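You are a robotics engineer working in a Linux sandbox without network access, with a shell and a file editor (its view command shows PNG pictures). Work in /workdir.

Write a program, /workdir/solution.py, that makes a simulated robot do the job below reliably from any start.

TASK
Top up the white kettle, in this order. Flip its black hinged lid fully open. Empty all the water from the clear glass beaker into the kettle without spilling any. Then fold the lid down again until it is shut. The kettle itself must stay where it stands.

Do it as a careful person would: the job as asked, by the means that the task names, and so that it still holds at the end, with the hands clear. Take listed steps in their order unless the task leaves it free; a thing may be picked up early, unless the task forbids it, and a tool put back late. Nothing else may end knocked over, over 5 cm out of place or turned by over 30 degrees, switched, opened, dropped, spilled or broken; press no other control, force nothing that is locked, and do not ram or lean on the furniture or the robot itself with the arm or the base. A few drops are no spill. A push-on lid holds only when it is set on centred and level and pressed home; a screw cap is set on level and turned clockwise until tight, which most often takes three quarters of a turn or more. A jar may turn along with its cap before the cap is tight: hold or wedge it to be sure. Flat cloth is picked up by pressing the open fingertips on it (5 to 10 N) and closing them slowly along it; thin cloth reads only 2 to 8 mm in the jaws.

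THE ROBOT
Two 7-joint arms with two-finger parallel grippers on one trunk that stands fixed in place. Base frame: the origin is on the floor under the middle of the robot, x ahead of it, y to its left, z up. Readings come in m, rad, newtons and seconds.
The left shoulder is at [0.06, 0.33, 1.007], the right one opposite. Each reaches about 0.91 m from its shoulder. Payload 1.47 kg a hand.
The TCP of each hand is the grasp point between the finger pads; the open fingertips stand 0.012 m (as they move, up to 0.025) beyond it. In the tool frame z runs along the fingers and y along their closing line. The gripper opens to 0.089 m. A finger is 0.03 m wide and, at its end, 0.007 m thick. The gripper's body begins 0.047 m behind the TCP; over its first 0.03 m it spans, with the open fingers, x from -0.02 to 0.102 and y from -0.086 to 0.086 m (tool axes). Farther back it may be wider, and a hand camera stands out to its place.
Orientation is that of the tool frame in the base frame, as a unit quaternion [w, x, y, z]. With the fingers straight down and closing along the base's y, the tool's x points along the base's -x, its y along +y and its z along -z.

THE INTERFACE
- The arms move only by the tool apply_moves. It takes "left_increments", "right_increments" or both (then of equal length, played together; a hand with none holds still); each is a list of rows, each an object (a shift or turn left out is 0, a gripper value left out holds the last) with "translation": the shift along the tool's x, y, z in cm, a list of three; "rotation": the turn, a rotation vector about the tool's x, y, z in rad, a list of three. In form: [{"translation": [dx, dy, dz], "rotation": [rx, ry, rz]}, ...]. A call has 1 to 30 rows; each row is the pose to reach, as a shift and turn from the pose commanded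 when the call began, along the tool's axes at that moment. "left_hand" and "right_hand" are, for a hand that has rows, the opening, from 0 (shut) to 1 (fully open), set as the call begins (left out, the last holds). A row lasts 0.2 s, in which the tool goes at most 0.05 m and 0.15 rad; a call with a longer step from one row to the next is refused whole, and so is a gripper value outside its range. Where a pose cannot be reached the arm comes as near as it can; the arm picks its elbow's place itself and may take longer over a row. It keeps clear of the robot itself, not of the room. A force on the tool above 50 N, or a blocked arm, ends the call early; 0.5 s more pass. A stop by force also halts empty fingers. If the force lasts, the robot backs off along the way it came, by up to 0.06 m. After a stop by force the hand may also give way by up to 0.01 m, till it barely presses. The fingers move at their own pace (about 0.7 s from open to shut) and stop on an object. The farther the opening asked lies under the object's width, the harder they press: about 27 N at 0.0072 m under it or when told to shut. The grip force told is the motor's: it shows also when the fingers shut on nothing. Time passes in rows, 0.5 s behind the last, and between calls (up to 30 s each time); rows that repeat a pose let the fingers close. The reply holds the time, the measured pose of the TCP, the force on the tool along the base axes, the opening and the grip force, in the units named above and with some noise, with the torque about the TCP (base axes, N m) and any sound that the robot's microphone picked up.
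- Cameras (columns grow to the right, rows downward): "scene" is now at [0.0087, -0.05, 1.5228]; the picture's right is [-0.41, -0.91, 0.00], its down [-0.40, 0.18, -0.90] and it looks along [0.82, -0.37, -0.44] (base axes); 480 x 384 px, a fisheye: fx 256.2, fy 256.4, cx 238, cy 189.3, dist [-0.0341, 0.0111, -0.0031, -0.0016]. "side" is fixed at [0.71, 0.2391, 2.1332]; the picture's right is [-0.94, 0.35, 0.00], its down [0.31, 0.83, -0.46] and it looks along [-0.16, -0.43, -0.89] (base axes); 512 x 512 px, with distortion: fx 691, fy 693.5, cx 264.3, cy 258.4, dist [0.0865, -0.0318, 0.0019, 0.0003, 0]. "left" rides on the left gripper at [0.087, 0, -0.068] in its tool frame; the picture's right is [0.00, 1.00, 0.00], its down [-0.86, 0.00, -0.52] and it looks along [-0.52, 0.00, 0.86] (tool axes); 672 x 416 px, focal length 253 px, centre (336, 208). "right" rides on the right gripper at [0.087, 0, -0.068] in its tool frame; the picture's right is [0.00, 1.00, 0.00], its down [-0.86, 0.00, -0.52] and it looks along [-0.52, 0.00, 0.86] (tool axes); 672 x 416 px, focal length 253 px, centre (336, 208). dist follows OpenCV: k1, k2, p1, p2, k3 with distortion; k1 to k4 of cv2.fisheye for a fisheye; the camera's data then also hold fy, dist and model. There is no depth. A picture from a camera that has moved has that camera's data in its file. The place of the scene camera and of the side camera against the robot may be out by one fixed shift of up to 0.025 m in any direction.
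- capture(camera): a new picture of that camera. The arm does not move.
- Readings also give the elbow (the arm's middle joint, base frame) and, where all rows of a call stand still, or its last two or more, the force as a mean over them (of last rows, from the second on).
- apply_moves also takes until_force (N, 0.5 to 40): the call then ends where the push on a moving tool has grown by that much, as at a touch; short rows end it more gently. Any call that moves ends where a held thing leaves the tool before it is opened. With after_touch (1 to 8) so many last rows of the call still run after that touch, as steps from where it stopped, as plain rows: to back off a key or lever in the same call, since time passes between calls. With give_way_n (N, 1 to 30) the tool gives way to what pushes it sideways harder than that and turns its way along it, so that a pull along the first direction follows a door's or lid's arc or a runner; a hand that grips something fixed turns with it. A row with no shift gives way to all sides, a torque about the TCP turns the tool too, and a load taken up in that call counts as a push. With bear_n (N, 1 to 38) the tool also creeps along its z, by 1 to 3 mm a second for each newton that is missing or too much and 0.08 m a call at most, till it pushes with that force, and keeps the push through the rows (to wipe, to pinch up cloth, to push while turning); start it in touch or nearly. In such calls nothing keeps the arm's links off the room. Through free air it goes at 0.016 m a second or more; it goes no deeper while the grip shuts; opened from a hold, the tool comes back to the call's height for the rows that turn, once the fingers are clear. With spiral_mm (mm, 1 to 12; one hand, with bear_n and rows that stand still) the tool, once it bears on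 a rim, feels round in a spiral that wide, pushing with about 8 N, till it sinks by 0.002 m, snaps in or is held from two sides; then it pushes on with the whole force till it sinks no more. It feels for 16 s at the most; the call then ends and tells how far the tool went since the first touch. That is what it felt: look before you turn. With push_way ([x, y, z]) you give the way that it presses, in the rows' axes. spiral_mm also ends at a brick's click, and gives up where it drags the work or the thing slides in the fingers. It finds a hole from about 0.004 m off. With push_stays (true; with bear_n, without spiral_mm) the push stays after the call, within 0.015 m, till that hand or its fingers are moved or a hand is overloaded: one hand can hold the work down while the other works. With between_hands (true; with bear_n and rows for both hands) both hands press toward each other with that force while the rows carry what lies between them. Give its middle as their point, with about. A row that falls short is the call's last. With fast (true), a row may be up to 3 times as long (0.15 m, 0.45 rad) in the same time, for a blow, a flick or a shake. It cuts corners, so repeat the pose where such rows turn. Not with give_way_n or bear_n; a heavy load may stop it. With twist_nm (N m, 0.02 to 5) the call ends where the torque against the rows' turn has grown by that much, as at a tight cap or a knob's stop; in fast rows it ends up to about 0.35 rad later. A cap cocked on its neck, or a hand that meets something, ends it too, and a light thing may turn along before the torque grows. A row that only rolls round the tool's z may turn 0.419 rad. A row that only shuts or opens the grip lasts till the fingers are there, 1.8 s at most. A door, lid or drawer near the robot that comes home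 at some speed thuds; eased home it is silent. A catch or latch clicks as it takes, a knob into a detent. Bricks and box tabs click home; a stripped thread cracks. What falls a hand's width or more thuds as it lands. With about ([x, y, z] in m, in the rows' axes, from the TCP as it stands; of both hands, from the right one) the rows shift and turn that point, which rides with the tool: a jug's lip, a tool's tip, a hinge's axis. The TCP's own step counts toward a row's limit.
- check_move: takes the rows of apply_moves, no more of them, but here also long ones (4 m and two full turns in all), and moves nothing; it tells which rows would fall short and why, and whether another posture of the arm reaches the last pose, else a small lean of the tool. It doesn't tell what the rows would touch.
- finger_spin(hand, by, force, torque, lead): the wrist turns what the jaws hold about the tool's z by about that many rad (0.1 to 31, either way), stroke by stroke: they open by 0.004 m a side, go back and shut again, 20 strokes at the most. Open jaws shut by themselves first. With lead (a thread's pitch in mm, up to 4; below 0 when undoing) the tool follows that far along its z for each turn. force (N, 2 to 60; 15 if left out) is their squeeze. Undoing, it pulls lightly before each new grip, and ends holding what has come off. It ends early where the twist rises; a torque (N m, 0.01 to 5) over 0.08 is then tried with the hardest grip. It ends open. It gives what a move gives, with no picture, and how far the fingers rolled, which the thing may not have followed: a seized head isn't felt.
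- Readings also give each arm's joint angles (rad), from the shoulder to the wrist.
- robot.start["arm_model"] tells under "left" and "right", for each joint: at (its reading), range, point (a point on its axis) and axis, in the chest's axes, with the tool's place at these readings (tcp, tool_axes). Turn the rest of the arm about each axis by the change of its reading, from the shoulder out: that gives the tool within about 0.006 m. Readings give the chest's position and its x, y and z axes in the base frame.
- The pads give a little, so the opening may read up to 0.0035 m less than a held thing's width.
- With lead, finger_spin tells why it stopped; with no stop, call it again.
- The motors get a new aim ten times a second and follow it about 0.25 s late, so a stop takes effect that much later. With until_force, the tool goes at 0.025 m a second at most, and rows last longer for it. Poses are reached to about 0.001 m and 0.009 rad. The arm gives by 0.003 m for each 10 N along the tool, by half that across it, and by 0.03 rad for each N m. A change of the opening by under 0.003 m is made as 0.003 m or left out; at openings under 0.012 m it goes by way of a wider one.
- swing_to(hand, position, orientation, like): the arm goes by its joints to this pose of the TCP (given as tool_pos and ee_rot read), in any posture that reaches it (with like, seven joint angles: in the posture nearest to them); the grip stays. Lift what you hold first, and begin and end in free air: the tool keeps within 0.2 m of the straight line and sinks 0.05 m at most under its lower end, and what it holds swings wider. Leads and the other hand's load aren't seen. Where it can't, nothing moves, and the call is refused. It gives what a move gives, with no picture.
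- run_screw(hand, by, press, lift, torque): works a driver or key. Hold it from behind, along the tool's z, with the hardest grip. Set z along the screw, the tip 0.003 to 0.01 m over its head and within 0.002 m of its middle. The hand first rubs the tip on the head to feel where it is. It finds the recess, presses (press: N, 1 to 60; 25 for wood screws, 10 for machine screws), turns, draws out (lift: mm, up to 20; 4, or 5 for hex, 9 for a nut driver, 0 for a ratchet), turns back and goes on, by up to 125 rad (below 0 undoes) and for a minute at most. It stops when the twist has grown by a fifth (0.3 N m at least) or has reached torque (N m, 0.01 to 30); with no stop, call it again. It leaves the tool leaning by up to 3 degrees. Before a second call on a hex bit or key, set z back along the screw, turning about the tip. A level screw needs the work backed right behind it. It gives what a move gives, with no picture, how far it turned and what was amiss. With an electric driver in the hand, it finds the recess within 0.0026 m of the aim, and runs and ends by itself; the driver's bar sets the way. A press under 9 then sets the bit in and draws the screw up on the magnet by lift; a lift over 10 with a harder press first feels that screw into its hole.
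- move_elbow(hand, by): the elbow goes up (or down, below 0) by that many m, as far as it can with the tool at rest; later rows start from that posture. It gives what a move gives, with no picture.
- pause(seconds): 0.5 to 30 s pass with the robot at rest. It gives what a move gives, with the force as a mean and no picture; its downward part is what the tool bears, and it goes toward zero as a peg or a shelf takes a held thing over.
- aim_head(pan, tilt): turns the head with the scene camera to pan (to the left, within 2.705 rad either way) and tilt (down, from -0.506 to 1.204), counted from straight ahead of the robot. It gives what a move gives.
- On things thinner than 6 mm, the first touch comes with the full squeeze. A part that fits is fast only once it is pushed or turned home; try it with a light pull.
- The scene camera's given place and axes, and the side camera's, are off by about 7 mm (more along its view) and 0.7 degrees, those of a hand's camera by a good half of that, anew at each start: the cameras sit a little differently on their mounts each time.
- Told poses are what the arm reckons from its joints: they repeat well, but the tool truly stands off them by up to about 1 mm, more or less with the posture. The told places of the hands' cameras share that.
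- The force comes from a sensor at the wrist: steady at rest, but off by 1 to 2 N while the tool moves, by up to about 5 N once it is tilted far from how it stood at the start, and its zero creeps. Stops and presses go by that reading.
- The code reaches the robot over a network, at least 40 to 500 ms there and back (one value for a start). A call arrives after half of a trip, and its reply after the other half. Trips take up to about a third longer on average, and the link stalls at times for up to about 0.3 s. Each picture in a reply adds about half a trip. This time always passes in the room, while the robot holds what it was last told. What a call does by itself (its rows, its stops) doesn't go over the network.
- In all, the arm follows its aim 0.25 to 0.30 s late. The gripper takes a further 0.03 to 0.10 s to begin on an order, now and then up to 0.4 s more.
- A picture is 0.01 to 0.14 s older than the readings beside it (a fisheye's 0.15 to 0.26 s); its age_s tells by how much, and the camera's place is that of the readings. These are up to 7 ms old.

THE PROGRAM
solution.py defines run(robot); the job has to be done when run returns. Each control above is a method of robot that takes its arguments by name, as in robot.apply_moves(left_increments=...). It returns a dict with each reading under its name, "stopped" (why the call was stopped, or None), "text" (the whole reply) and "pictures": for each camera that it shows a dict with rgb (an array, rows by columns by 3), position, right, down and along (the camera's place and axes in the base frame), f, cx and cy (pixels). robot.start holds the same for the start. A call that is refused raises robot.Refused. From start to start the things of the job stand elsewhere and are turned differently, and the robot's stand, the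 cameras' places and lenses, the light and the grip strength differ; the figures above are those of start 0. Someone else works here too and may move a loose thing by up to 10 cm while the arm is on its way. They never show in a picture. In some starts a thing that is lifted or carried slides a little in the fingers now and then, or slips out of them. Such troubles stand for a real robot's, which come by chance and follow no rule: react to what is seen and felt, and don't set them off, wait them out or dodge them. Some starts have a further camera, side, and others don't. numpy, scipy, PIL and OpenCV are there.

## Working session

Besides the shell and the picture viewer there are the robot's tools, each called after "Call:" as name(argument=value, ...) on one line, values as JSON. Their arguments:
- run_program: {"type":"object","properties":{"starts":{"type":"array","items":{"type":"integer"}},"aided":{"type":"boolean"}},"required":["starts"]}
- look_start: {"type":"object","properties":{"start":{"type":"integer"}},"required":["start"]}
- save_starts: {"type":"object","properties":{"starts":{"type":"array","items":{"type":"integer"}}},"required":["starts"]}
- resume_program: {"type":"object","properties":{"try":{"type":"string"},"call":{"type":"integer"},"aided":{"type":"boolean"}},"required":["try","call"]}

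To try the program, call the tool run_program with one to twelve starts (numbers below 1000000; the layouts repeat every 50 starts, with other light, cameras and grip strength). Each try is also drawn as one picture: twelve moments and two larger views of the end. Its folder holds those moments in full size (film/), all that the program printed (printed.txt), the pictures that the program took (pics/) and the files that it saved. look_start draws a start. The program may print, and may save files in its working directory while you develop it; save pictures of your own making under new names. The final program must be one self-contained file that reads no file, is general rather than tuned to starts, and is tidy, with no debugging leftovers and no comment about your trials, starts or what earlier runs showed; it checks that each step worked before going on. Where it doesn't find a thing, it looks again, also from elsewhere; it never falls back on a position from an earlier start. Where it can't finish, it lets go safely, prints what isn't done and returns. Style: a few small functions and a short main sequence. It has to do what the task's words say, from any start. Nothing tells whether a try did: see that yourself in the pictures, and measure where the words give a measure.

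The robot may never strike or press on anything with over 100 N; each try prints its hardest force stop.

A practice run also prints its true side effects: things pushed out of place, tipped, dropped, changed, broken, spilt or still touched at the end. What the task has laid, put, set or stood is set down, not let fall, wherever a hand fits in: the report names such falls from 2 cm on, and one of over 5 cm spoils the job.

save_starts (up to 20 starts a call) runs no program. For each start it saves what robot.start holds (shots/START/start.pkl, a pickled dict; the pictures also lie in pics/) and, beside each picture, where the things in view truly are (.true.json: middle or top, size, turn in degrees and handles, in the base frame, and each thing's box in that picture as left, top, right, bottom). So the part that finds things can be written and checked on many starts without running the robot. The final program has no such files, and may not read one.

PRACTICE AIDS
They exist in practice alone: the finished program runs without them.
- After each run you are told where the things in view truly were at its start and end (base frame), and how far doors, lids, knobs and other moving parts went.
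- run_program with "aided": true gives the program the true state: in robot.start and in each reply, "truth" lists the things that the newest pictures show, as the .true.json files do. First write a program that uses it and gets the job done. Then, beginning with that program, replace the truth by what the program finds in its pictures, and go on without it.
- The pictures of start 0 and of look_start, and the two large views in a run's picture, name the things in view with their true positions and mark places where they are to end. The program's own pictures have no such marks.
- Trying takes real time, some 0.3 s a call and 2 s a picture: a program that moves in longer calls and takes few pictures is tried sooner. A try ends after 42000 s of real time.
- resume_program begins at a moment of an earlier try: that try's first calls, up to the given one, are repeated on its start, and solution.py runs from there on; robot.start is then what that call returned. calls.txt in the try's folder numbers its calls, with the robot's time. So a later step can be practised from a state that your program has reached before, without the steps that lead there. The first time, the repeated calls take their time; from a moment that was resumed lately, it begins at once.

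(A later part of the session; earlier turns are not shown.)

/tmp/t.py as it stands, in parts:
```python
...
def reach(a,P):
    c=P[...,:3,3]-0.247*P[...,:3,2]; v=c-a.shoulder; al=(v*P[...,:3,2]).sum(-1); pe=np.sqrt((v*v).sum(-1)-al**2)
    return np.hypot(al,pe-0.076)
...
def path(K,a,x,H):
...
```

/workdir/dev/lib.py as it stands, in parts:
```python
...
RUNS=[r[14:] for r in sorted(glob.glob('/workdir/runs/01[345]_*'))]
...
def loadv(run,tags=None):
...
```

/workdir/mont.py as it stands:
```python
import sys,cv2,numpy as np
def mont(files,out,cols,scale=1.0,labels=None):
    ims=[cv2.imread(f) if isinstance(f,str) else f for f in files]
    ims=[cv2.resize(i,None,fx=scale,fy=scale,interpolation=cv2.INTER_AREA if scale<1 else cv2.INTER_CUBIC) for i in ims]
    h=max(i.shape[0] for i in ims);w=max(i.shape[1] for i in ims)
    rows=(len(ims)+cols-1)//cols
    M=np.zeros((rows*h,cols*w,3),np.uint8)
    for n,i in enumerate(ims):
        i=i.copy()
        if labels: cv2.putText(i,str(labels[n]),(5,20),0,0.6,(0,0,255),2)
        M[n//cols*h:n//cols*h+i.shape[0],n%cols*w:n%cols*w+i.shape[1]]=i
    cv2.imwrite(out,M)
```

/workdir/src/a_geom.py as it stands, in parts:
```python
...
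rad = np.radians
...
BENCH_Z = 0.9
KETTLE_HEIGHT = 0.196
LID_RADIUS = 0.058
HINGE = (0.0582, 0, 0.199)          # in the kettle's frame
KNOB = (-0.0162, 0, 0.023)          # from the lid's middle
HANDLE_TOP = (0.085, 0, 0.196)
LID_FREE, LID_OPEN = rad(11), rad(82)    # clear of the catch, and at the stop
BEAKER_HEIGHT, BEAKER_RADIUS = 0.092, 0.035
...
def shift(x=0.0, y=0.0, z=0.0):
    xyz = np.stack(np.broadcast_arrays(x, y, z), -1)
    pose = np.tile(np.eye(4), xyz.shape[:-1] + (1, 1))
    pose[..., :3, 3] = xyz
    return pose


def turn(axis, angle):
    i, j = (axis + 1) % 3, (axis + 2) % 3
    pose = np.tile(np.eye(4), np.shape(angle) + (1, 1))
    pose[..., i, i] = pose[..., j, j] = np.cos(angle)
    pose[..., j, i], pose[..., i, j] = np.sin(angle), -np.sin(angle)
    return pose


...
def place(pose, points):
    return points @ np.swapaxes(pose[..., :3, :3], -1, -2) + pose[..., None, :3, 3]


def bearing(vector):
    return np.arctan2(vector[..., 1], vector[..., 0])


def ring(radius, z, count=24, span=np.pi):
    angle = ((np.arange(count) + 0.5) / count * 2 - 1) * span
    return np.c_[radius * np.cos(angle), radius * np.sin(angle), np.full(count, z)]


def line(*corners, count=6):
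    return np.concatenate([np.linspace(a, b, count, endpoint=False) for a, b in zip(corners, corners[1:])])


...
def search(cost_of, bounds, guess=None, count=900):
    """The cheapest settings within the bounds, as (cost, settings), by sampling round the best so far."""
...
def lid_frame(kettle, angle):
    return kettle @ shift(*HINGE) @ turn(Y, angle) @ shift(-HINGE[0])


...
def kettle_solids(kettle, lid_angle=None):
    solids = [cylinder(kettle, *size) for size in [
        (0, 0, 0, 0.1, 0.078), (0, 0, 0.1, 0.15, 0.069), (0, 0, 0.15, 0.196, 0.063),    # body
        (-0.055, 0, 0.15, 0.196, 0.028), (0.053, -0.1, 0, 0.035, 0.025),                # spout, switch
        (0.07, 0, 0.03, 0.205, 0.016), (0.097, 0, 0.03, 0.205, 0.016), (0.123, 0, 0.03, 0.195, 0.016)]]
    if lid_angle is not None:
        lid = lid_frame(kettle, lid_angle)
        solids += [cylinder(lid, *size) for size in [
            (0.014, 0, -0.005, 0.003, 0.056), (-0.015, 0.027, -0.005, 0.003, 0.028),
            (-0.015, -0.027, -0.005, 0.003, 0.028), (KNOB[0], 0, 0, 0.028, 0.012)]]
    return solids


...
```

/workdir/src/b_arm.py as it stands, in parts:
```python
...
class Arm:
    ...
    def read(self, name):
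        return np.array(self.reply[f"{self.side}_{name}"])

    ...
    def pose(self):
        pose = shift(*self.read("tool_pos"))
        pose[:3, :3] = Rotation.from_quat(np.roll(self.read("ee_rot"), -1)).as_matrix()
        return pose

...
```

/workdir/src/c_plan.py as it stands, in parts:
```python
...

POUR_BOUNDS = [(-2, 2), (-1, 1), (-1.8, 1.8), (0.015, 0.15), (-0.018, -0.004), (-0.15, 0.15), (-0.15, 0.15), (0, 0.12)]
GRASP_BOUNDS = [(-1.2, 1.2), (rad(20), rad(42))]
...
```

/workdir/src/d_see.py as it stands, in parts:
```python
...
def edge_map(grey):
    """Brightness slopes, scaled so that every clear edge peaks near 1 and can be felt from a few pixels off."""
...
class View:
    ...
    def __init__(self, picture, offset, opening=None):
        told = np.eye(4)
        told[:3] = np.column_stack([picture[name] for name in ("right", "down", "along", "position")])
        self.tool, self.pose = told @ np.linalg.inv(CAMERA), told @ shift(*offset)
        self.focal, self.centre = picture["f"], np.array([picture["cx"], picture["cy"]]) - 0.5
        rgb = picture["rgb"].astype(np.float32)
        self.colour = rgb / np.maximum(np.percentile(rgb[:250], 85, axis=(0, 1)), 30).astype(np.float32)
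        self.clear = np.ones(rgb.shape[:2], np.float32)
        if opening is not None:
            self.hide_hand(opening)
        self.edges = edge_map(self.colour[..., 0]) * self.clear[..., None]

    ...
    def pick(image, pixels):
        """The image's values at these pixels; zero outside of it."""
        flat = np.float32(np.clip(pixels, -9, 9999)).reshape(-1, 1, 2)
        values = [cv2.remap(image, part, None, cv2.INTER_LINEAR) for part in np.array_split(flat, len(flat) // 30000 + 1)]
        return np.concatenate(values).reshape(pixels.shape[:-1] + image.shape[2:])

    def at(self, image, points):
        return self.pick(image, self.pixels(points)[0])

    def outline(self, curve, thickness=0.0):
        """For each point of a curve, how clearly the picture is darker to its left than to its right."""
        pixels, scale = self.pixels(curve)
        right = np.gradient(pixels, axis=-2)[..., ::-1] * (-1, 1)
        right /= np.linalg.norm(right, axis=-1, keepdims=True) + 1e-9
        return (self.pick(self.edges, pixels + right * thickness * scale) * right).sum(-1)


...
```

View /workdir/v/a.png

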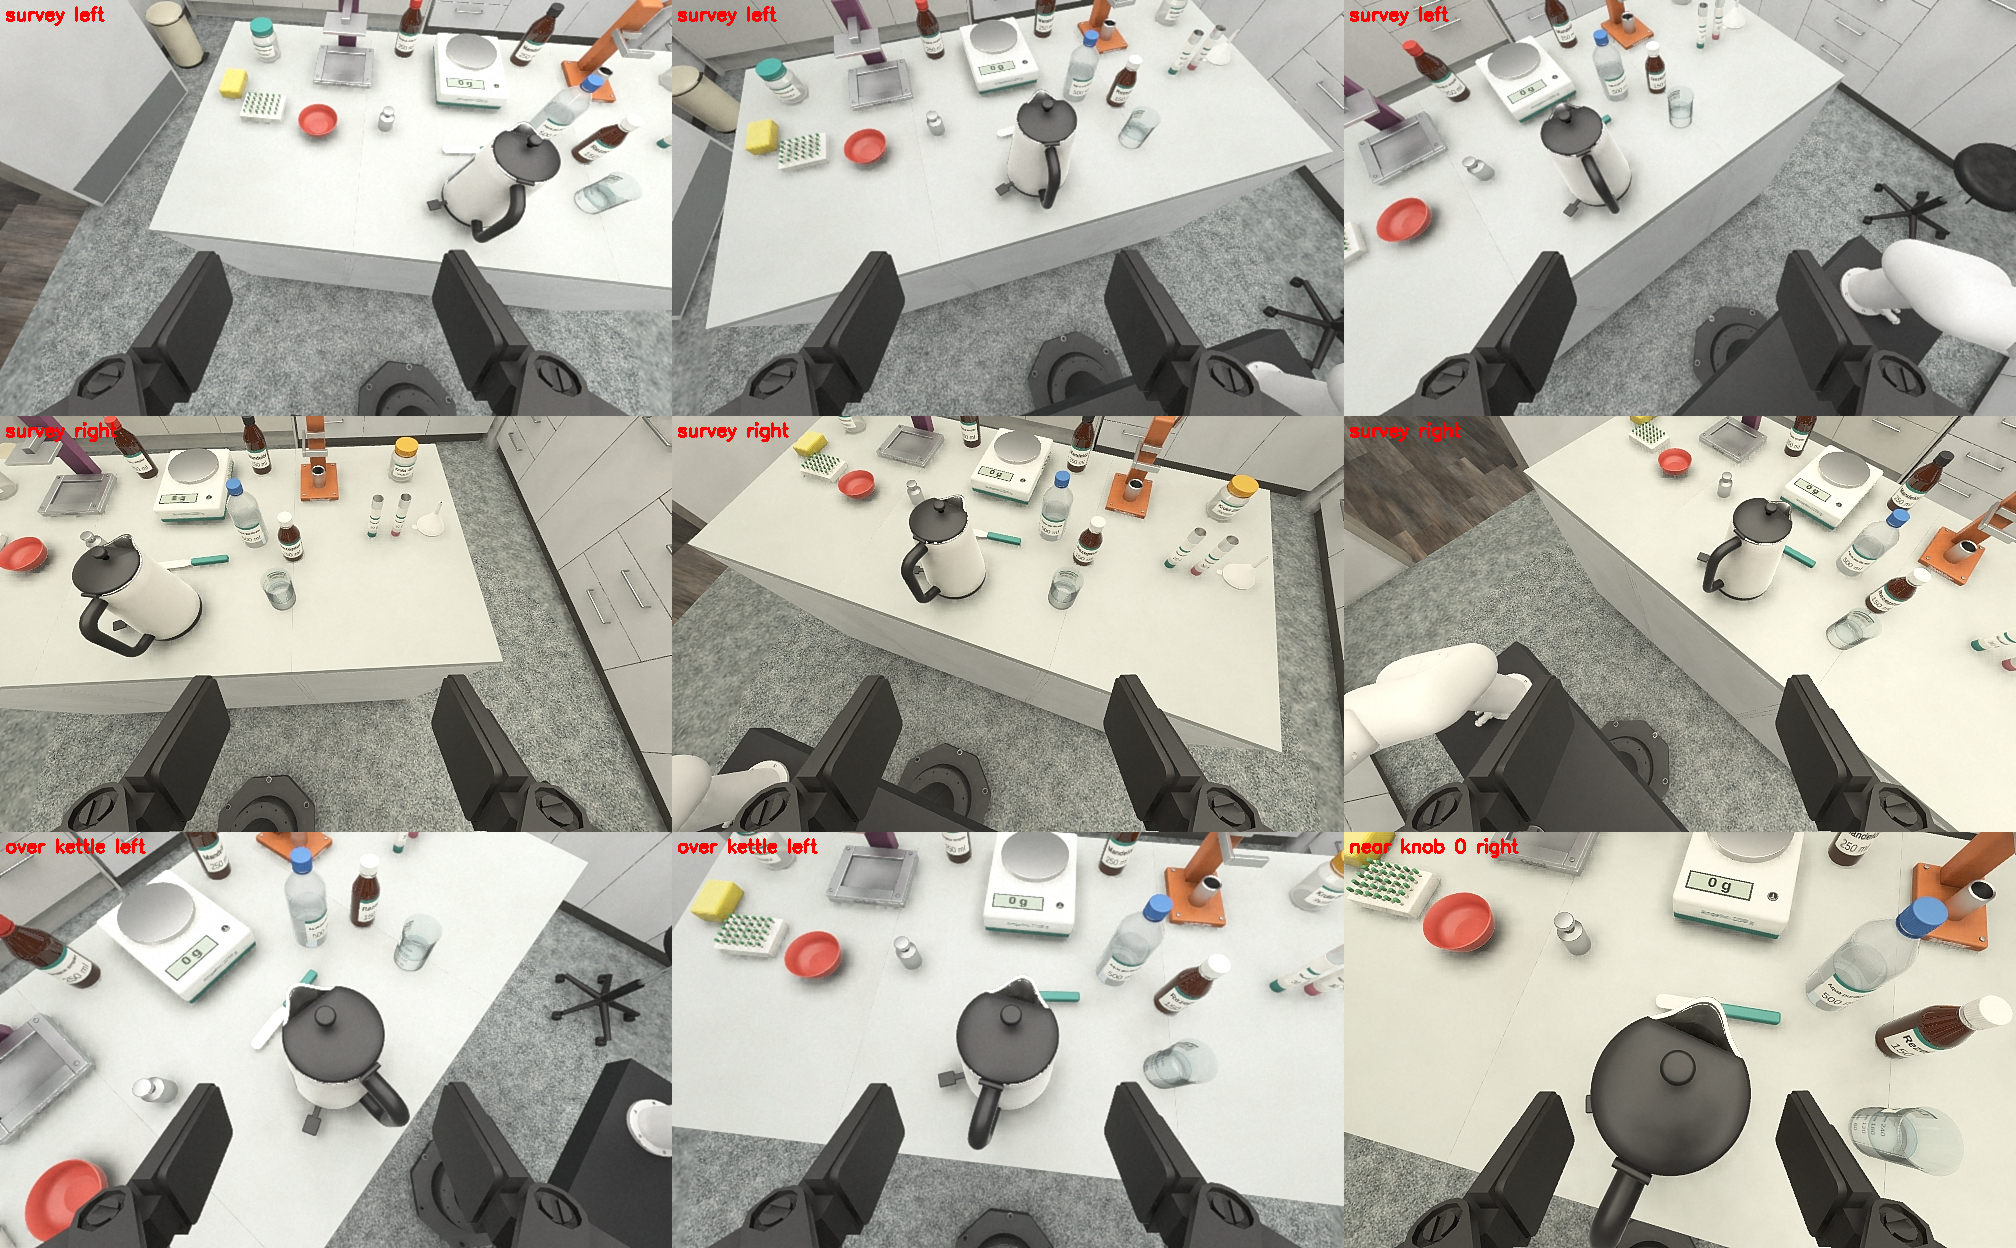

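View /workdir/v/b.png

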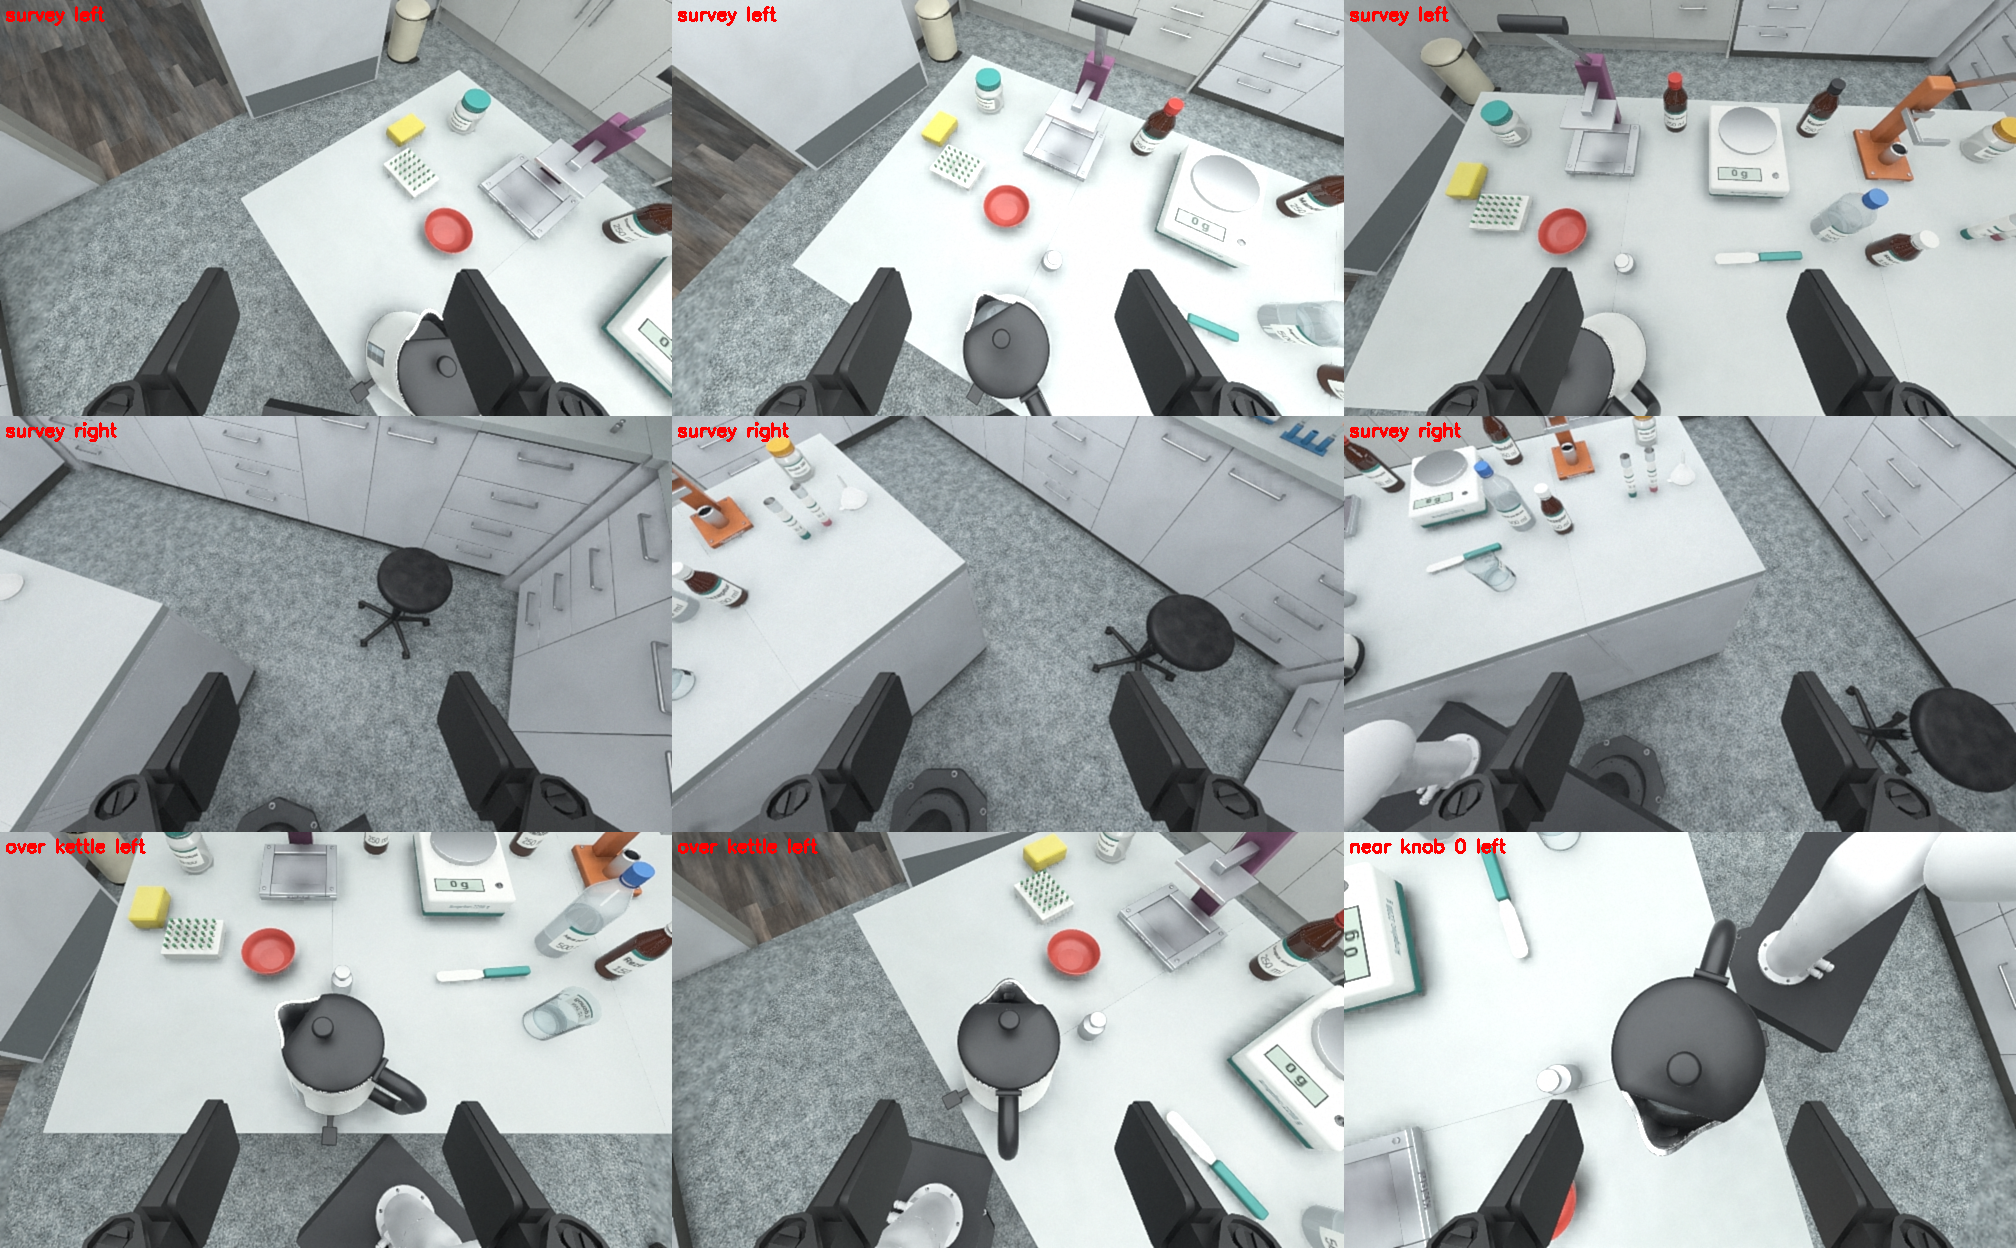

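```bash
cd /workdir/dev && export OMP_NUM_THREADS=1 && cat > tkm.py <<'E'
from lib import *
P=[]
for run in RUNS:
    Q=loadv(run,['survey','over kettle','near knob 0']); 
    for p in Q:
        v=p['view']; del v.colour
        if p['tag']!='survey' or len(P)%2: P.append((v,Q[0]['K'],p['tag']))
def fit(name,f,x0):
    for tags in(('survey',),('over kettle',),('near knob 0',),('survey','over kettle','near knob 0')):
        S=[p for p in P if p[2] in tags]
        r=optimize.minimize(lambda x:-np.mean([f(v,K,x/1000).mean() for v,K,t in S]),np.array(x0,float),method='Powell',options=dict(xtol=1e-2,ftol=1e-4,direc=np.eye(len(x0))*0.5))
        print(name,tags,r.x.round(1),-r.fun)
fit('lid x,z,r',lambda v,K,x:v.outline(place(K@shift(x[0]),ring(x[2],x[1],32,2.4)),0.002),[0,198,56])
fit('spout',lambda v,K,x:v.outline(place(K,line((x[0],x[1],x[4]),(x[2],0,x[3]),(x[0],-x[1],x[4])))),[-46,34,-77,196,196])
def h(v,K,x):
    c=line((0.072,0,x[0]),(0.098,0,x[1]),(x[2],0,x[3]),(x[4],0,0.155),(x[5],0,0.07),count=4)
    return np.r_[v.outline(place(K,c),x[6]),v.outline(place(K,c[::-1]),x[6])]
fit('handle',h,[184,185,115,177,121,124,11.5])
E
time python tkm.py
```

```text
lid x,z,r ('survey',) [ -4.7 197.9  57.2] 0.47705609390307147
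lid x,z,r ('over kettle',) [ -3.4 203.7  55.8] 0.6364806027366535
lid x,z,r ('near knob 0',) [ -3.6 200.4  56.3] 0.5541677137847961
lid x,z,r ('survey', 'over kettle', 'near knob 0') [ -3.6 200.7  56.3] 0.5495668840975826
spout ('survey',) [-47.7  33.6 -79.5 196.2 196. ] 0.5175750209613346
spout ('over kettle',) [-48.9  30.6 -79.3 200.4 200.2] 0.6251742667271567
spout ('near knob 0',) [-46.9  33.1 -81.  194.5 198.2] 0.5367753690314007
spout ('survey', 'over kettle', 'near knob 0') [-48.9  31.  -80.4 196.9 198.4] 0.5659834356329877
handle ('survey',) [178.8 179.4 110.6 169.1 117.2 121.8  12.4] 0.4706140373138688
handle ('over kettle',) [186.7 184.2 109.2 178.4 119.  118.   10.8] 0.5367385828768869
handle ('near knob 0',) [187.8 181.6 109.  177.3 121.  113.3  11. ] 0.3889918388767741
handle ('survey', 'over kettle', 'near knob 0') [184.  182.5 106.2 178.7 124.  115.8  10.9] 0.45088638155436395
real	0m27.295s
user	0m26.093s
sys	0m0.665s
```

```bash
cd /workdir && export OMP_NUM_THREADS=1 && python - <<'E'
import re
def sub(f,*pairs):
    s=open(f).read()
    for a,b in pairs:
        assert a in s,a
        s=s.replace(a,b)
    open(f,'w').write(s)
sub('src/a_geom.py',('HINGE = (0.0582, 0, 0.199)','HINGE = (0.0618, 0, 0.199)'),('KNOB = (-0.0162,','KNOB = (-0.0126,'),('HANDLE_TOP = (0.085,','HANDLE_TOP = (0.088,'),
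 ('(0.053, -0.1, 0,','(0.057, -0.1, 0,'),('(0.07, 0, 0.03, 0.205, 0.016), (0.097, 0, 0.03, 0.205, 0.016), (0.123,','(0.073, 0, 0.03, 0.205, 0.016), (0.099, 0, 0.03, 0.205, 0.016), (0.124,'),
 ('(0.014, 0, -0.005','(0.017, 0, -0.005'),('(-0.015, 0.027','(-0.012, 0.027'),('(-0.015, -0.027','(-0.012, -0.027'))
sub('src/c_plan.py',('(-0.018, -0.004)','(-0.014, 0)'))
E
cat > dev/sub.py <<'E'
def sub(f,*pairs):
    s=open('/workdir/'+f).read()
    for a,b in pairs:
        assert a in s,a
        s=s.replace(a,b)
    open('/workdir/'+f,'w').write(s)
E
cat > src/e_find.py <<'E'
def bench_grid(step):
    """Level frames on the bench, all round the robot's reach."""
    x, y = np.mgrid[-0.4:1.1:step, -1.1:1.1:step]
    return shift(x, y, BENCH_Z)


def peaks(grid, score, count):
    """The frames of the grid where the score has its highest local maxima."""
    top = score == ndimage.maximum_filter(score, 5)
    return grid[top][np.argsort(-score[top])[:count]]


def kettle_match(view, kettle, lid_angle):
    """How well the picture shows the dark spout, handle and lid of a kettle that stands like this."""
    spout = line((-0.044, 0.032, 0.197), (-0.076, 0, 0.197), (-0.044, -0.032, 0.197))
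    handle = line((0.075, 0, 0.184), (0.1, 0, 0.183), (0.114, 0, 0.176), (0.123, 0, 0.155), (0.122, 0, 0.07), count=4)
    lid = lid_frame(kettle, lid_angle)
    top_seen = ((view.pose[:3, 3] - lid[..., :3, 3]) * lid[..., :3, Z]).sum(-1) > 0
    rim = place(lid, ring(LID_RADIUS - 0.002, 0.001, 32, 2.4))
    rim = np.where(top_seen[..., None, None], rim, rim[..., ::-1, :])
    parts = [view.outline(place(kettle, spout)), view.outline(rim, 0.002),
             view.outline(place(kettle, handle), 0.011), view.outline(place(kettle, handle[::-1]), 0.011)]
    return np.concatenate(parts, -1).mean(-1)


def fit_kettle(views, near, reach, lid_angle):
    """The kettle's pose within reach of the given one, as (match, pose)."""
    def pose_of(settings):
        return near @ shift(*settings[:2]) @ turn(Z, settings[2])

    cost, best = search(lambda settings: -np.mean([kettle_match(view, pose_of(settings), lid_angle) for view in views], 0),
                        [(-reach, reach), (-reach, reach), (-0.2, 0.2)], np.zeros(3))
    return -cost, pose_of(best)


def find_kettle(views):
    """The likeliest pose of a shut kettle."""
    grid, disc = bench_grid(0.008), ring(LID_RADIUS, KETTLE_HEIGHT, 16)
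    places = peaks(grid, np.sum([view.outline(place(grid, disc)).mean(-1) for view in views], 0), 12)
    poses = (places[:, None] @ turn(Z, rad(np.arange(0, 360, 5)))).reshape(-1, 4, 4)
    best = poses[np.argmax(np.sum([kettle_match(view, poses, 0) for view in views], 0))]
    return fit_kettle(views, best, 0.015, 0)


def lid_angle(views, kettle):
    angles = rad(np.arange(-4, 95, 0.5))
    standing = np.broadcast_to(kettle, (len(angles), 4, 4))
    match = np.mean([kettle_match(view, standing, angles) for view in views], 0)
    return match.max(), angles[match.argmax()]
E
cat > dev/tk.py <<'E'
from lib import *
def err(K,T): 
    d=np.linalg.inv(T)@K; return np.r_[d[:2,3]*1000,np.degrees(bearing(d[:3,0]))]
E=[];A=[]
for run in RUNS:
    P=loadv(run,['survey','over kettle','near knob','over after','home after']); V=lambda t:[p['view'] for p in P if p['tag']==t]
    t=time.time(); m,K=find_kettle(V('survey')); t=time.time()-t; T=P[0]['K']
    m3,K3=fit_kettle(V('over kettle'),K,0.01,0); m4,K4=fit_kettle(V('near knob 0')[:1],K,0.01,0)
    E.append([err(k,T) for k in(K,K3,K4)]); s=''
    for p in P:
        if 'after' in p['tag'] or p['tag']=='near knob 82':
            mm,k=fit_kettle([p['view']],K3,0.015,p['lid']); m5,a=lid_angle([p['view']],K3); m6,a2=lid_angle([p['view']],k); s+=' |%s %.2f %.1f %.1f'%(p['tag'][0]+p['tag'][-2:],m6,np.degrees(a-p['lid']),np.degrees(a2-p['lid']))
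    print(run,'%.2f'%m,err(K,T).round(1),'%.2f'%m3,err(K3,T).round(1),'%.2f'%m4,err(K4,T).round(1),s)
print(np.mean(E,0),np.std(E,0),sep='\n')
E
cd dev && time python tk.py
```

```text
013_start1 0.42 [ 2.5  1.  -0.2] 0.62 [ 2.5  0.  -0.2] 0.48 [ 0.4 -0.6 -0.9]  |h82 0.46 -1.4 0.1 |o82 0.36 -0.9 1.1 |n82 0.40 -1.9 0.1 |h 0 0.59 -4.0 0.0 |o 0 0.65 -1.5 1.0
013_start17 0.09 [-342.3  388.4  130.7] 0.05 [-341.5  375.9  119.2] 0.00 [-342.1  387.9  130.7]  |h82 0.32 -46.0 -86.0 |o82 0.00 -86.0 -86.0 |n82 0.16 -86.0 -59.0 |h 0 0.33 35.0 -4.0 |o 0 0.00 -4.0 -4.0
014_start0 0.49 [ 2.1 -0.2 -0.3] 0.60 [ 1.2 -0.1 -0.5] 0.54 [ 0.8 -1.2 -0.2]  |h82 0.53 0.7 -0.3 |o82 0.35 0.7 -0.3 |n82 0.46 2.7 -0.8 |h 0 0.71 -1.5 0.0 |o 0 0.66 -0.5 0.5
014_start13 0.61 [ 0.4 -0.7 -0.2] 0.67 [ 0.3  0.1 -0.3] 0.66 [ 2.4 -0.9 -0.2]  |h82 0.63 -2.0 -1.5 |o82 0.56 -1.0 -0.5 |n82 0.54 -1.5 -2.0 |h 0 0.76 0.5 0.0 |o 0 0.70 0.5 0.5
014_start2 0.46 [-0.9  0.2  0.2] 0.54 [-1.6 -1.7  0.5] 0.69 [0.2 0.1 0.3]  |h82 0.69 -3.0 -0.5 |o82 0.62 -2.0 -0.5 |n82 0.54 -3.0 0.0 |h 0 0.77 -4.0 0.0 |o 0 0.69 -3.0 1.0
014_start20 0.51 [-2.3  1.7 -0.6] 0.52 [-2.2  0.4  0.3] 0.71 [-2.3 -0.6 -0.3]  |h82 0.76 1.6 0.1 |o82 0.69 2.1 0.1 |n82 0.41 5.1 3.1 |h 0 0.74 1.5 0.5 |o 0 0.74 -0.5 1.0
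014_start21 0.62 [ 5.7 -0.5  0. ] 0.65 [ 2.9 -0.   0.4] 0.60 [1.6 0.2 0.3]  |h82 0.61 -1.0 0.0 |o82 0.48 -1.5 0.0 |n82 0.53 -5.0 -0.5 |h 0 0.70 -3.5 0.5 |o 0 0.67 -2.5 1.0
014_start28 0.48 [ 3.  -1.1  0.6] 0.65 [1.7 0.3 0.4] 0.59 [2.5 1.2 0.3]  |h82 0.45 -0.3 -0.3 |o82 0.44 -0.3 -0.3 |n82 0.55 -1.3 -0.3 |h 0 0.69 -3.0 0.0 |o 0 0.65 -2.5 0.5
014_start33 0.46 [ 1.   0.5 -0.6] 0.69 [ 1.9  2.1 -0.5] 0.37 [ 1.3  0.8 -2.5]  |h82 0.43 -3.5 0.0 |o82 0.36 -1.5 0.5 |n82 0.40 -1.0 0.0 |h 0 0.61 -3.0 0.0 |o 0 0.67 -1.0 1.5
014_start36 0.48 [ 3.1 -0.9  0.1] 0.67 [ 0.4 -0.6 -0.1] 0.39 [-0.2 -0.5  1.8]  |h82 0.44 -1.0 0.0 |o82 0.40 -1.0 0.5 |n82 0.45 0.5 0.0 |h 0 0.62 1.5 0.5 |o 0 0.63 2.0 0.5
014_start37 0.59 [-0.4  3.1 -0.7] 0.73 [-0.5  0.2 -0.4] 0.67 [-1.2 -0.2 -0.3]  |h82 0.67 2.0 0.5 |o82 0.62 0.0 -0.5 |n82 0.49 4.0 0.0 |h 0 0.72 -2.0 0.0 |o 0 0.70 0.5 1.0
014_start4 0.44 [-0.6 -0.8 -0. ] 0.65 [ 0.1 -1.  -0.2] 0.64 [ 0.8 -1.3 -0.2]  |h82 0.52 -1.0 0.0 |o82 0.49 -0.5 0.0 |n82 0.56 0.0 -2.0 |h 0 0.70 0.5 0.5 |o 0 0.66 0.5 1.0
014_start6 0.65 [-2.2 -1.1  0.1] 0.62 [-0.9 -0.4 -0.2] 0.67 [-1.3  0.1  0.5]  |h82 0.72 -0.5 0.0 |o82 0.61 0.0 -0.5 |n82 0.40 4.5 2.0 |h 0 0.73 2.5 1.0 |o 0 0.74 2.0 2.0
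014_start7 0.51 [-0.1  0.8 -0.1] 0.49 [-1.7  0.   0.4] 0.61 [ 0.   0.3 -0.3]  |h82 0.70 2.0 -0.5 |o82 0.60 1.5 -0.5 |n82 0.51 3.0 -0.5 |h 0 0.77 -2.0 0.0 |o 0 0.69 -0.5 0.5
015_start10 0.60 [ 1.4  3.1 -1.8] 0.61 [-0.2  2.3 -1.1] 0.63 [ 1.   2.6 -1. ]  |h82 0.58 -2.3 0.2 |o82 0.50 -2.8 0.2 |n82 0.55 -5.8 -0.8 |h 0 0.73 -3.5 0.5 |o 0 0.67 -4.0 1.0
015_start11 0.50 [-4.5 -1.9  0.4] 0.60 [-3.  -1.3  0.6] 0.48 [-0.2  0.8  0.3]  |h82 0.65 2.0 0.0 |o82 0.62 0.5 -0.5 |n82 0.42 3.0 2.5 |h 0 0.73 1.0 0.5 |o 0 0.70 4.0 1.0
015_start15 0.63 [ 0.3 -0.6  0.3] 0.65 [ 0.3 -0.1  0.3] 0.69 [-1.  -0.3  0.2]  |h82 0.70 2.0 -1.0 |o82 0.59 1.5 -0.5 |n82 0.54 6.5 0.0 |h 0 0.78 -1.5 0.0 |o 0 0.70 0.0 1.0
015_start18 0.58 [-0.5 -2.5 -0.1] 0.67 [ 0.3 -1.3 -0.2] 0.70 [-0.5  1.2 -0.2]  |h82 0.70 -3.0 -0.5 |o82 0.59 -3.0 -0.5 |n82 0.56 2.0 0.0 |h 0 0.78 -3.0 0.5 |o 0 0.72 -2.5 0.5
015_start22 0.46 [ 3.3 -5.8 -0.4] 0.62 [ 0.4  0.9 -0.2] 0.63 [ 0.3  0.8 -0.2]  |h82 0.54 -1.5 0.0 |o82 0.45 -1.0 0.0 |n82 0.52 1.0 -0.5 |h 0 0.69 2.5 0.5 |o 0 0.64 3.5 1.0
015_start25 0.44 [ 1.1 -1.4  0.6] 0.67 [ 1.3 -2.3  0.5] 0.66 [ 2.3 -1.7  0.7]  |h82 0.68 -3.5 -1.0 |o82 0.60 -4.0 -0.5 |n82 0.57 -3.5 -2.5 |h 0 0.77 1.0 0.0 |o 0 0.71 0.5 0.5
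015_start27 0.54 [ 2.9  1.5 -0.5] 0.68 [ 0.6  1.1 -0.9] 0.71 [ 1.8  1.3 -0.7]  |h82 0.66 -2.4 -0.9 |o82 0.46 -0.9 0.1 |n82 0.57 -2.9 -1.4 |h 0 0.75 -3.0 0.5 |o 0 0.70 -2.0 0.0
015_start29 0.61 [-0.7 -0.6  0.1] 0.69 [-1.3 -0.8  0.1] 0.66 [-2.1 -1.   0.4]  |h82 0.73 5.6 -0.9 |o82 0.61 4.6 -0.9
015_start30 0.63 [-2.  -0.1 -0.2] 0.66 [-1.1  0.9 -0.5] 0.40 [-0.2  1.1  1.3]  |h82 0.67 0.1 1.6 |o82 0.63 0.1 0.1 |n82 0.48 2.7 0.2 |h 0 0.71 1.5 1.5 |o 0 0.68 0.0 1.5
015_start32 0.51 [ 0.5 -0.4  0.7] 0.63 [ 0.5 -1.2  0.8] 0.67 [-1.6 -1.6  0.6]  |h82 0.76 0.9 -0.1 |o82 0.76 -0.6 -0.1
015_start38 0.55 [-3.5 -0.9 -0.3] 0.54 [-2.  -0.7  0.5] 0.40 [-0.6  2.5 -0.9]  |h82 0.66 -1.5 0.0 |o82 0.56 -2.0 -0.5 |n82 0.41 2.0 2.5 |h 0 0.72 3.5 1.0 |o 0 0.71 3.5 1.5
015_start8 0.61 [-0.2 -0.5 -0.3] 0.68 [-0.2 -0.4 -0.2] 0.65 [ 0.1 -0.7 -0.4]  |h82 0.60 -2.0 0.0 |o82 0.50 -1.5 0.0 |n82 0.52 2.5 -0.5 |h 0 0.73 1.5 1.0 |o 0 0.69 2.0 0.0
[[-12.8    14.624   4.901]
 [-13.139  14.326   4.554]
 [-12.99   15.014   4.973]]
[[65.93  74.774 25.163]
 [65.689 72.313 22.94 ]
 [65.84  74.579 25.161]]
real	0m39.671s
user	0m37.370s
sys	0m1.398s
```

```bash
cd /workdir/dev && export OMP_NUM_THREADS=1 && python - <<'E'
from sub import sub
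sub('src/d_see.py',("self.edges = edge_map(self.colour[..., 0]) * self.clear[..., None]","self.edges = np.dstack([edge_map(self.colour[..., 0]) * self.clear[..., None], self.clear])"),
("""        return (self.pick(self.edges, pixels + right * thickness * scale) * right).sum(-1)""","""        edges = self.pick(self.edges, pixels + right * thickness * scale)
        return (edges[..., :2] * right).sum(-1) - 0.15 * edges[..., 2]"""),
('''"""For each point of a curve, how clearly the picture is darker to its left than to its right."""''','''"""For each point of a curve, how clearly the picture is darker to its left than to its right:
        above zero on such an edge, below zero off it, and zero out of sight."""'''))
E
cat > tbm.py <<'E'
from lib import *
def sil(view,beaker,rb,rt,zb,zt):
    eye=(np.linalg.inv(beaker)@view.pose)[...,:3,3]
    half=np.arccos(np.minimum(BEAKER_RADIUS/np.hypot(eye[...,0],eye[...,1]),1))[...,None]
    u=(np.arange(8)+.5)/8; o=np.ones(8)
    a=np.concatenate([half*(2*u-1),half*o,half+u*2*(np.pi-half),-half*o],-1)+bearing(eye)[...,None]
    h=np.r_[0*o,u,o,1-u]; r=rb+(rt-rb)*h
    pts=np.stack([r*np.cos(a),r*np.sin(a),np.broadcast_to(zb+(zt-zb)*h,a.shape)],-1)
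    return place(beaker,pts)
if __name__=='__main__':
  P=[]
  for run in RUNS:
    Q=loadv(run,['survey','over beaker','home beaker','near beaker']); 
    for p in Q:
        v=p['view']; del v.colour
        if p['tag']!='survey' or len(P)%2: P.append((v,Q[0]['B'],p['tag']))
  for tags in(('survey',),('over beaker',),('home beaker',),('near beaker',)):
    S=[p for p in P if p[2] in tags]
    f=lambda x:np.mean([v.outline(sil(v,B,*x/1000)) for v,B,t in S],0)
    r=optimize.minimize(lambda x:-f(x).mean(),np.array([34,35,-92,0.]),method='Powell',options=dict(xtol=1e-2,ftol=1e-4,direc=np.eye(4)*0.5))
    print(tags,r.x.round(1),-r.fun,f(r.x).round(1))
E
time python tbm.py
```

```text
('survey',) [nan nan nan nan] nan nan
('over beaker',) [ 33.2  35.  -88.4  -1.6] 0.4419666712782695 [0.5 0.5 0.6 0.6 0.6 0.6 0.6 0.5 0.5 0.5 0.5 0.5 0.4 0.4 0.3 0.3 0.4 0.3 0.3 0.3 0.3 0.3 0.4 0.4 0.3 0.3 0.4 0.4 0.5 0.5 0.5 0.5]
('home beaker',) [ 32.9  35.  -89.8  -1.3] 0.40454744777869056 [0.5 0.5 0.4 0.4 0.4 0.5 0.5 0.5 0.5 0.5 0.5 0.5 0.5 0.4 0.3 0.3 0.3 0.3 0.2 0.2 0.2 0.2 0.3 0.3 0.3 0.3 0.4 0.5 0.5 0.5 0.5 0.5]
('near beaker',) [ 33.2  34.4 -88.4   0.9] 0.37061892313918166 [0.5 0.5 0.5 0.5 0.5 0.5 0.5 0.5 0.5 0.5 0.5 0.5 0.5 0.4 0.4 0.2 0.2 0.1 0.1 0.1 0.1 0.1 0.1 0.2 0.3 0.4 0.4 0.4 0.4 0.4 0.5 0.4]
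numpy/_core/fromnumeric.py:3860: RuntimeWarning: Mean of empty slice.
  return _methods._mean(a, axis=axis, dtype=dtype,
numpy/_core/_methods.py:144: RuntimeWarning: invalid value encountered in scalar divide
  ret = ret.dtype.type(ret / rcount)

real	0m9.598s
user	0m8.709s
sys	0m0.744s
```

```bash
cd /workdir && export OMP_NUM_THREADS=1 && cat >> src/e_find.py <<'E'


def beaker_match(view, beaker):
    """How well the picture shows the grey outline of a beaker that stands or is held like this."""
    eye = ((view.pose[:3, 3] - beaker[..., :3, 3])[..., None, :] @ beaker[..., :3, :3])[..., 0, :]
    half = np.arccos(np.minimum(BEAKER_RADIUS / np.hypot(eye[..., X], eye[..., Y]), 1))[..., None]
    along, ones = (np.arange(8) + 0.5) / 8, np.ones(8)
    angle = np.concatenate([half * (2 * along - 1), half * ones, half + 2 * along * (np.pi - half), -half * ones], -1)
    angle, depth = angle + bearing(eye)[..., None], np.r_[ones, 1 - along, 0 * ones, along]
    radius = BEAKER_RADIUS - 0.002 * depth
    outline = np.broadcast_arrays(radius * np.cos(angle), radius * np.sin(angle), (0.003 - BEAKER_HEIGHT) * depth)
    return view.outline(place(beaker, np.stack(outline, -1))).mean(-1)


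def fit_beaker(views, near, reach):
    """The standing beaker's pose within reach of the given one, as (match, pose)."""
    cost, best = search(lambda offset: -np.mean([beaker_match(view, shift(*offset) @ near) for view in views], 0),
                        [(-reach, reach), (-reach, reach)], np.zeros(2))
    return -cost, shift(*best) @ near


def find_clutter(views):
    """Cylinders round the bottles, jars and the like: places that show a colour in every picture of them."""
    x, y, z = np.mgrid[-0.4:1.2:0.01, -1.2:1.2:0.01, 0.06:0.25:0.01]
    points = np.stack([x, y, z + BENCH_Z], -1).astype(np.float32)
    tinted, seen = np.sum([view.at(np.dstack([view.tinted, np.ones_like(view.clear)]) * view.clear[..., None], points) for view in views], 0).transpose(3, 0, 1, 2)
    top = np.where((seen > 2.5) & (tinted > 0.9 * seen), z, 0).max(-1)
    return top
E
python - <<'E'
import sys; sys.path.insert(0,'dev')
from sub import sub
sub('src/d_see.py',("        self.clear = np.ones(","        self.tinted = np.float32(np.ptp(cv2.blur(self.colour, (3, 3)), axis=2) > 0.13)\n        self.clear = np.ones("))
E
cd dev; cat > tb.py <<'E'
from lib import *
ims=[]
for run in RUNS:
    P=loadv(run,['survey','over kettle','over beaker']); V=lambda *t:[p['view'] for p in P if p['tag'] in t]
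    B=P[0]['B']; K=P[0]['K']; t=time.time(); views=V('survey','over kettle')
    grid=bench_grid(0.007)@shift(z=BEAKER_HEIGHT); sc=np.sum([beaker_match(v,grid) for v in views],0); C=peaks(grid,sc,5); t=time.time()-t
    R=[fit_beaker(views,c,0.01) for c in C]; t2=time.time(); top=find_clutter(views); t2=time.time()-t2
    m,b=fit_beaker(V('over beaker'),B,0.012)
    print(run,'%.1f %.1f'%(t,t2),' '.join('%.2f(%d)'%(m,np.linalg.norm(b[:2,3]-B[:2,3])*1000) for m,b in R),'over %.2f'%m,(b-B)[:2,3]*1000)
    im=cv2.applyColorMap(np.uint8(top/0.25*255),cv2.COLORMAP_JET); im=cv2.resize(im,None,fx=2,fy=2,interpolation=cv2.INTER_NEAREST)
    px=lambda p:(int((p[1]+1.2)*200+1),int((p[0]+0.4)*200+1))
    cv2.circle(im,px(B[:2,3]),7,(255,255,255),1); cv2.circle(im,px(K[:2,3]),15,(255,255,255),1)
    for m,b in R: cv2.circle(im,px(b[:2,3]),2,(255,0,255),-1)
    ims.append(im[::-1,::-1][:240])
mont(ims,'/workdir/v/a.png',4,labels=RUNS)
E
time python tb.py
```

```text
013_start1 3.1 0.4 0.28(2) 0.22(219) 0.17(269) 0.02(472) 0.02(538) over 0.44 [-2.35   0.642]
013_start17 3.0 0.4 0.20(581) 0.14(499) 0.13(201) 0.12(224) 0.07(1) over 0.50 [1.088 0.523]
014_start0 3.0 0.4 0.24(0) 0.21(328) 0.14(200) 0.06(609) 0.05(591) over 0.48 [ 0.47  -0.353]
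014_start13 3.0 0.3 0.31(2) 0.23(109) 0.17(110) 0.11(379) 0.11(496) over 0.47 [-0.05  -1.542]
014_start2 2.9 0.3 0.36(4) 0.24(223) 0.19(206) 0.09(928) 0.08(494) over 0.51 [-0.843 -0.875]
014_start20 2.9 0.3 0.34(4) 0.27(339) 0.20(296) 0.12(469) 0.06(760) over 0.49 [ 0.8   -0.873]
014_start21 3.0 0.3 0.24(319) 0.24(8) 0.16(195) 0.06(281) 0.06(589) over 0.46 [0.575 2.564]
014_start28 3.0 0.3 0.35(1) 0.25(331) 0.18(300) 0.05(462) 0.05(493) over 0.51 [ 0.392 -0.076]
014_start33 2.9 0.3 0.35(1) 0.25(277) 0.19(228) 0.05(678) 0.04(483) over 0.50 [ 0.078 -0.024]
014_start36 2.9 0.3 0.30(1) 0.22(340) 0.13(253) 0.05(530) 0.04(758) over 0.50 [ 0.082 -0.901]
014_start37 2.9 0.3 0.35(1) 0.26(108) 0.20(115) 0.05(564) 0.05(504) over 0.47 [-0.672 -0.172]
014_start4 3.0 0.3 0.28(254) 0.37(1) 0.18(315) 0.07(530) 0.06(752) over 0.51 [-0.053  1.046]
014_start6 3.0 0.3 0.34(3) 0.23(317) 0.16(204) 0.11(255) 0.08(275) over 0.48 [ 2.392 -0.281]
014_start7 3.0 0.3 0.30(2) 0.24(107) 0.17(125) 0.10(883) 0.07(474) over 0.47 [-1.249 -0.451]
015_start10 3.0 0.3 0.41(1) 0.30(308) 0.21(262) 0.06(322) 0.06(694) over 0.51 [-0.466  0.216]
015_start11 3.2 0.3 0.30(8) 0.22(172) 0.19(174) 0.10(335) 0.05(744) over 0.53 [-0.027 -1.201]
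015_start15 3.1 0.3 0.33(0) 0.27(257) 0.18(128) 0.12(381) 0.11(1091) over 0.49 [ 0.23 -0.9 ]
015_start18 3.0 0.3 0.33(4) 0.24(308) 0.15(188) 0.14(439) 0.09(1136) over 0.48 [-0.314  2.487]
015_start22 3.1 0.3 0.38(2) 0.28(212) 0.21(169) 0.06(636) 0.03(381) over 0.45 [-2.864  0.096]
015_start25 3.0 0.3 0.39(3) 0.27(185) 0.22(209) 0.06(606) 0.05(542) over 0.50 [-1.333  0.139]
015_start27 3.1 0.3 0.39(3) 0.29(215) 0.20(99) 0.10(1037) 0.10(483) over 0.47 [-1.107 -2.082]
015_start29 3.1 0.4 0.41(2) 0.28(338) 0.21(332) 0.11(248) 0.07(265) over 0.52 [ 1.003 -0.123]
015_start30 3.2 0.3 0.36(1) 0.25(303) 0.17(192) 0.10(386) 0.05(402) over 0.51 [ 1.612 -0.88 ]
015_start32 3.2 0.3 0.37(2) 0.24(319) 0.19(232) 0.11(464) 0.05(1318) over 0.50 [-0.133  0.808]
015_start38 3.2 0.4 0.38(7) 0.23(227) 0.21(155) 0.09(338) 0.04(698) over 0.46 [ 1.169 -2.932]
015_start8 3.1 0.3 0.28(2) 0.23(208) 0.16(204) 0.04(1213) 0.04(1240) over 0.50 [ 0.168 -1.789]
real	2m0.652s
user	1m46.224s
sys	0m11.155s
```

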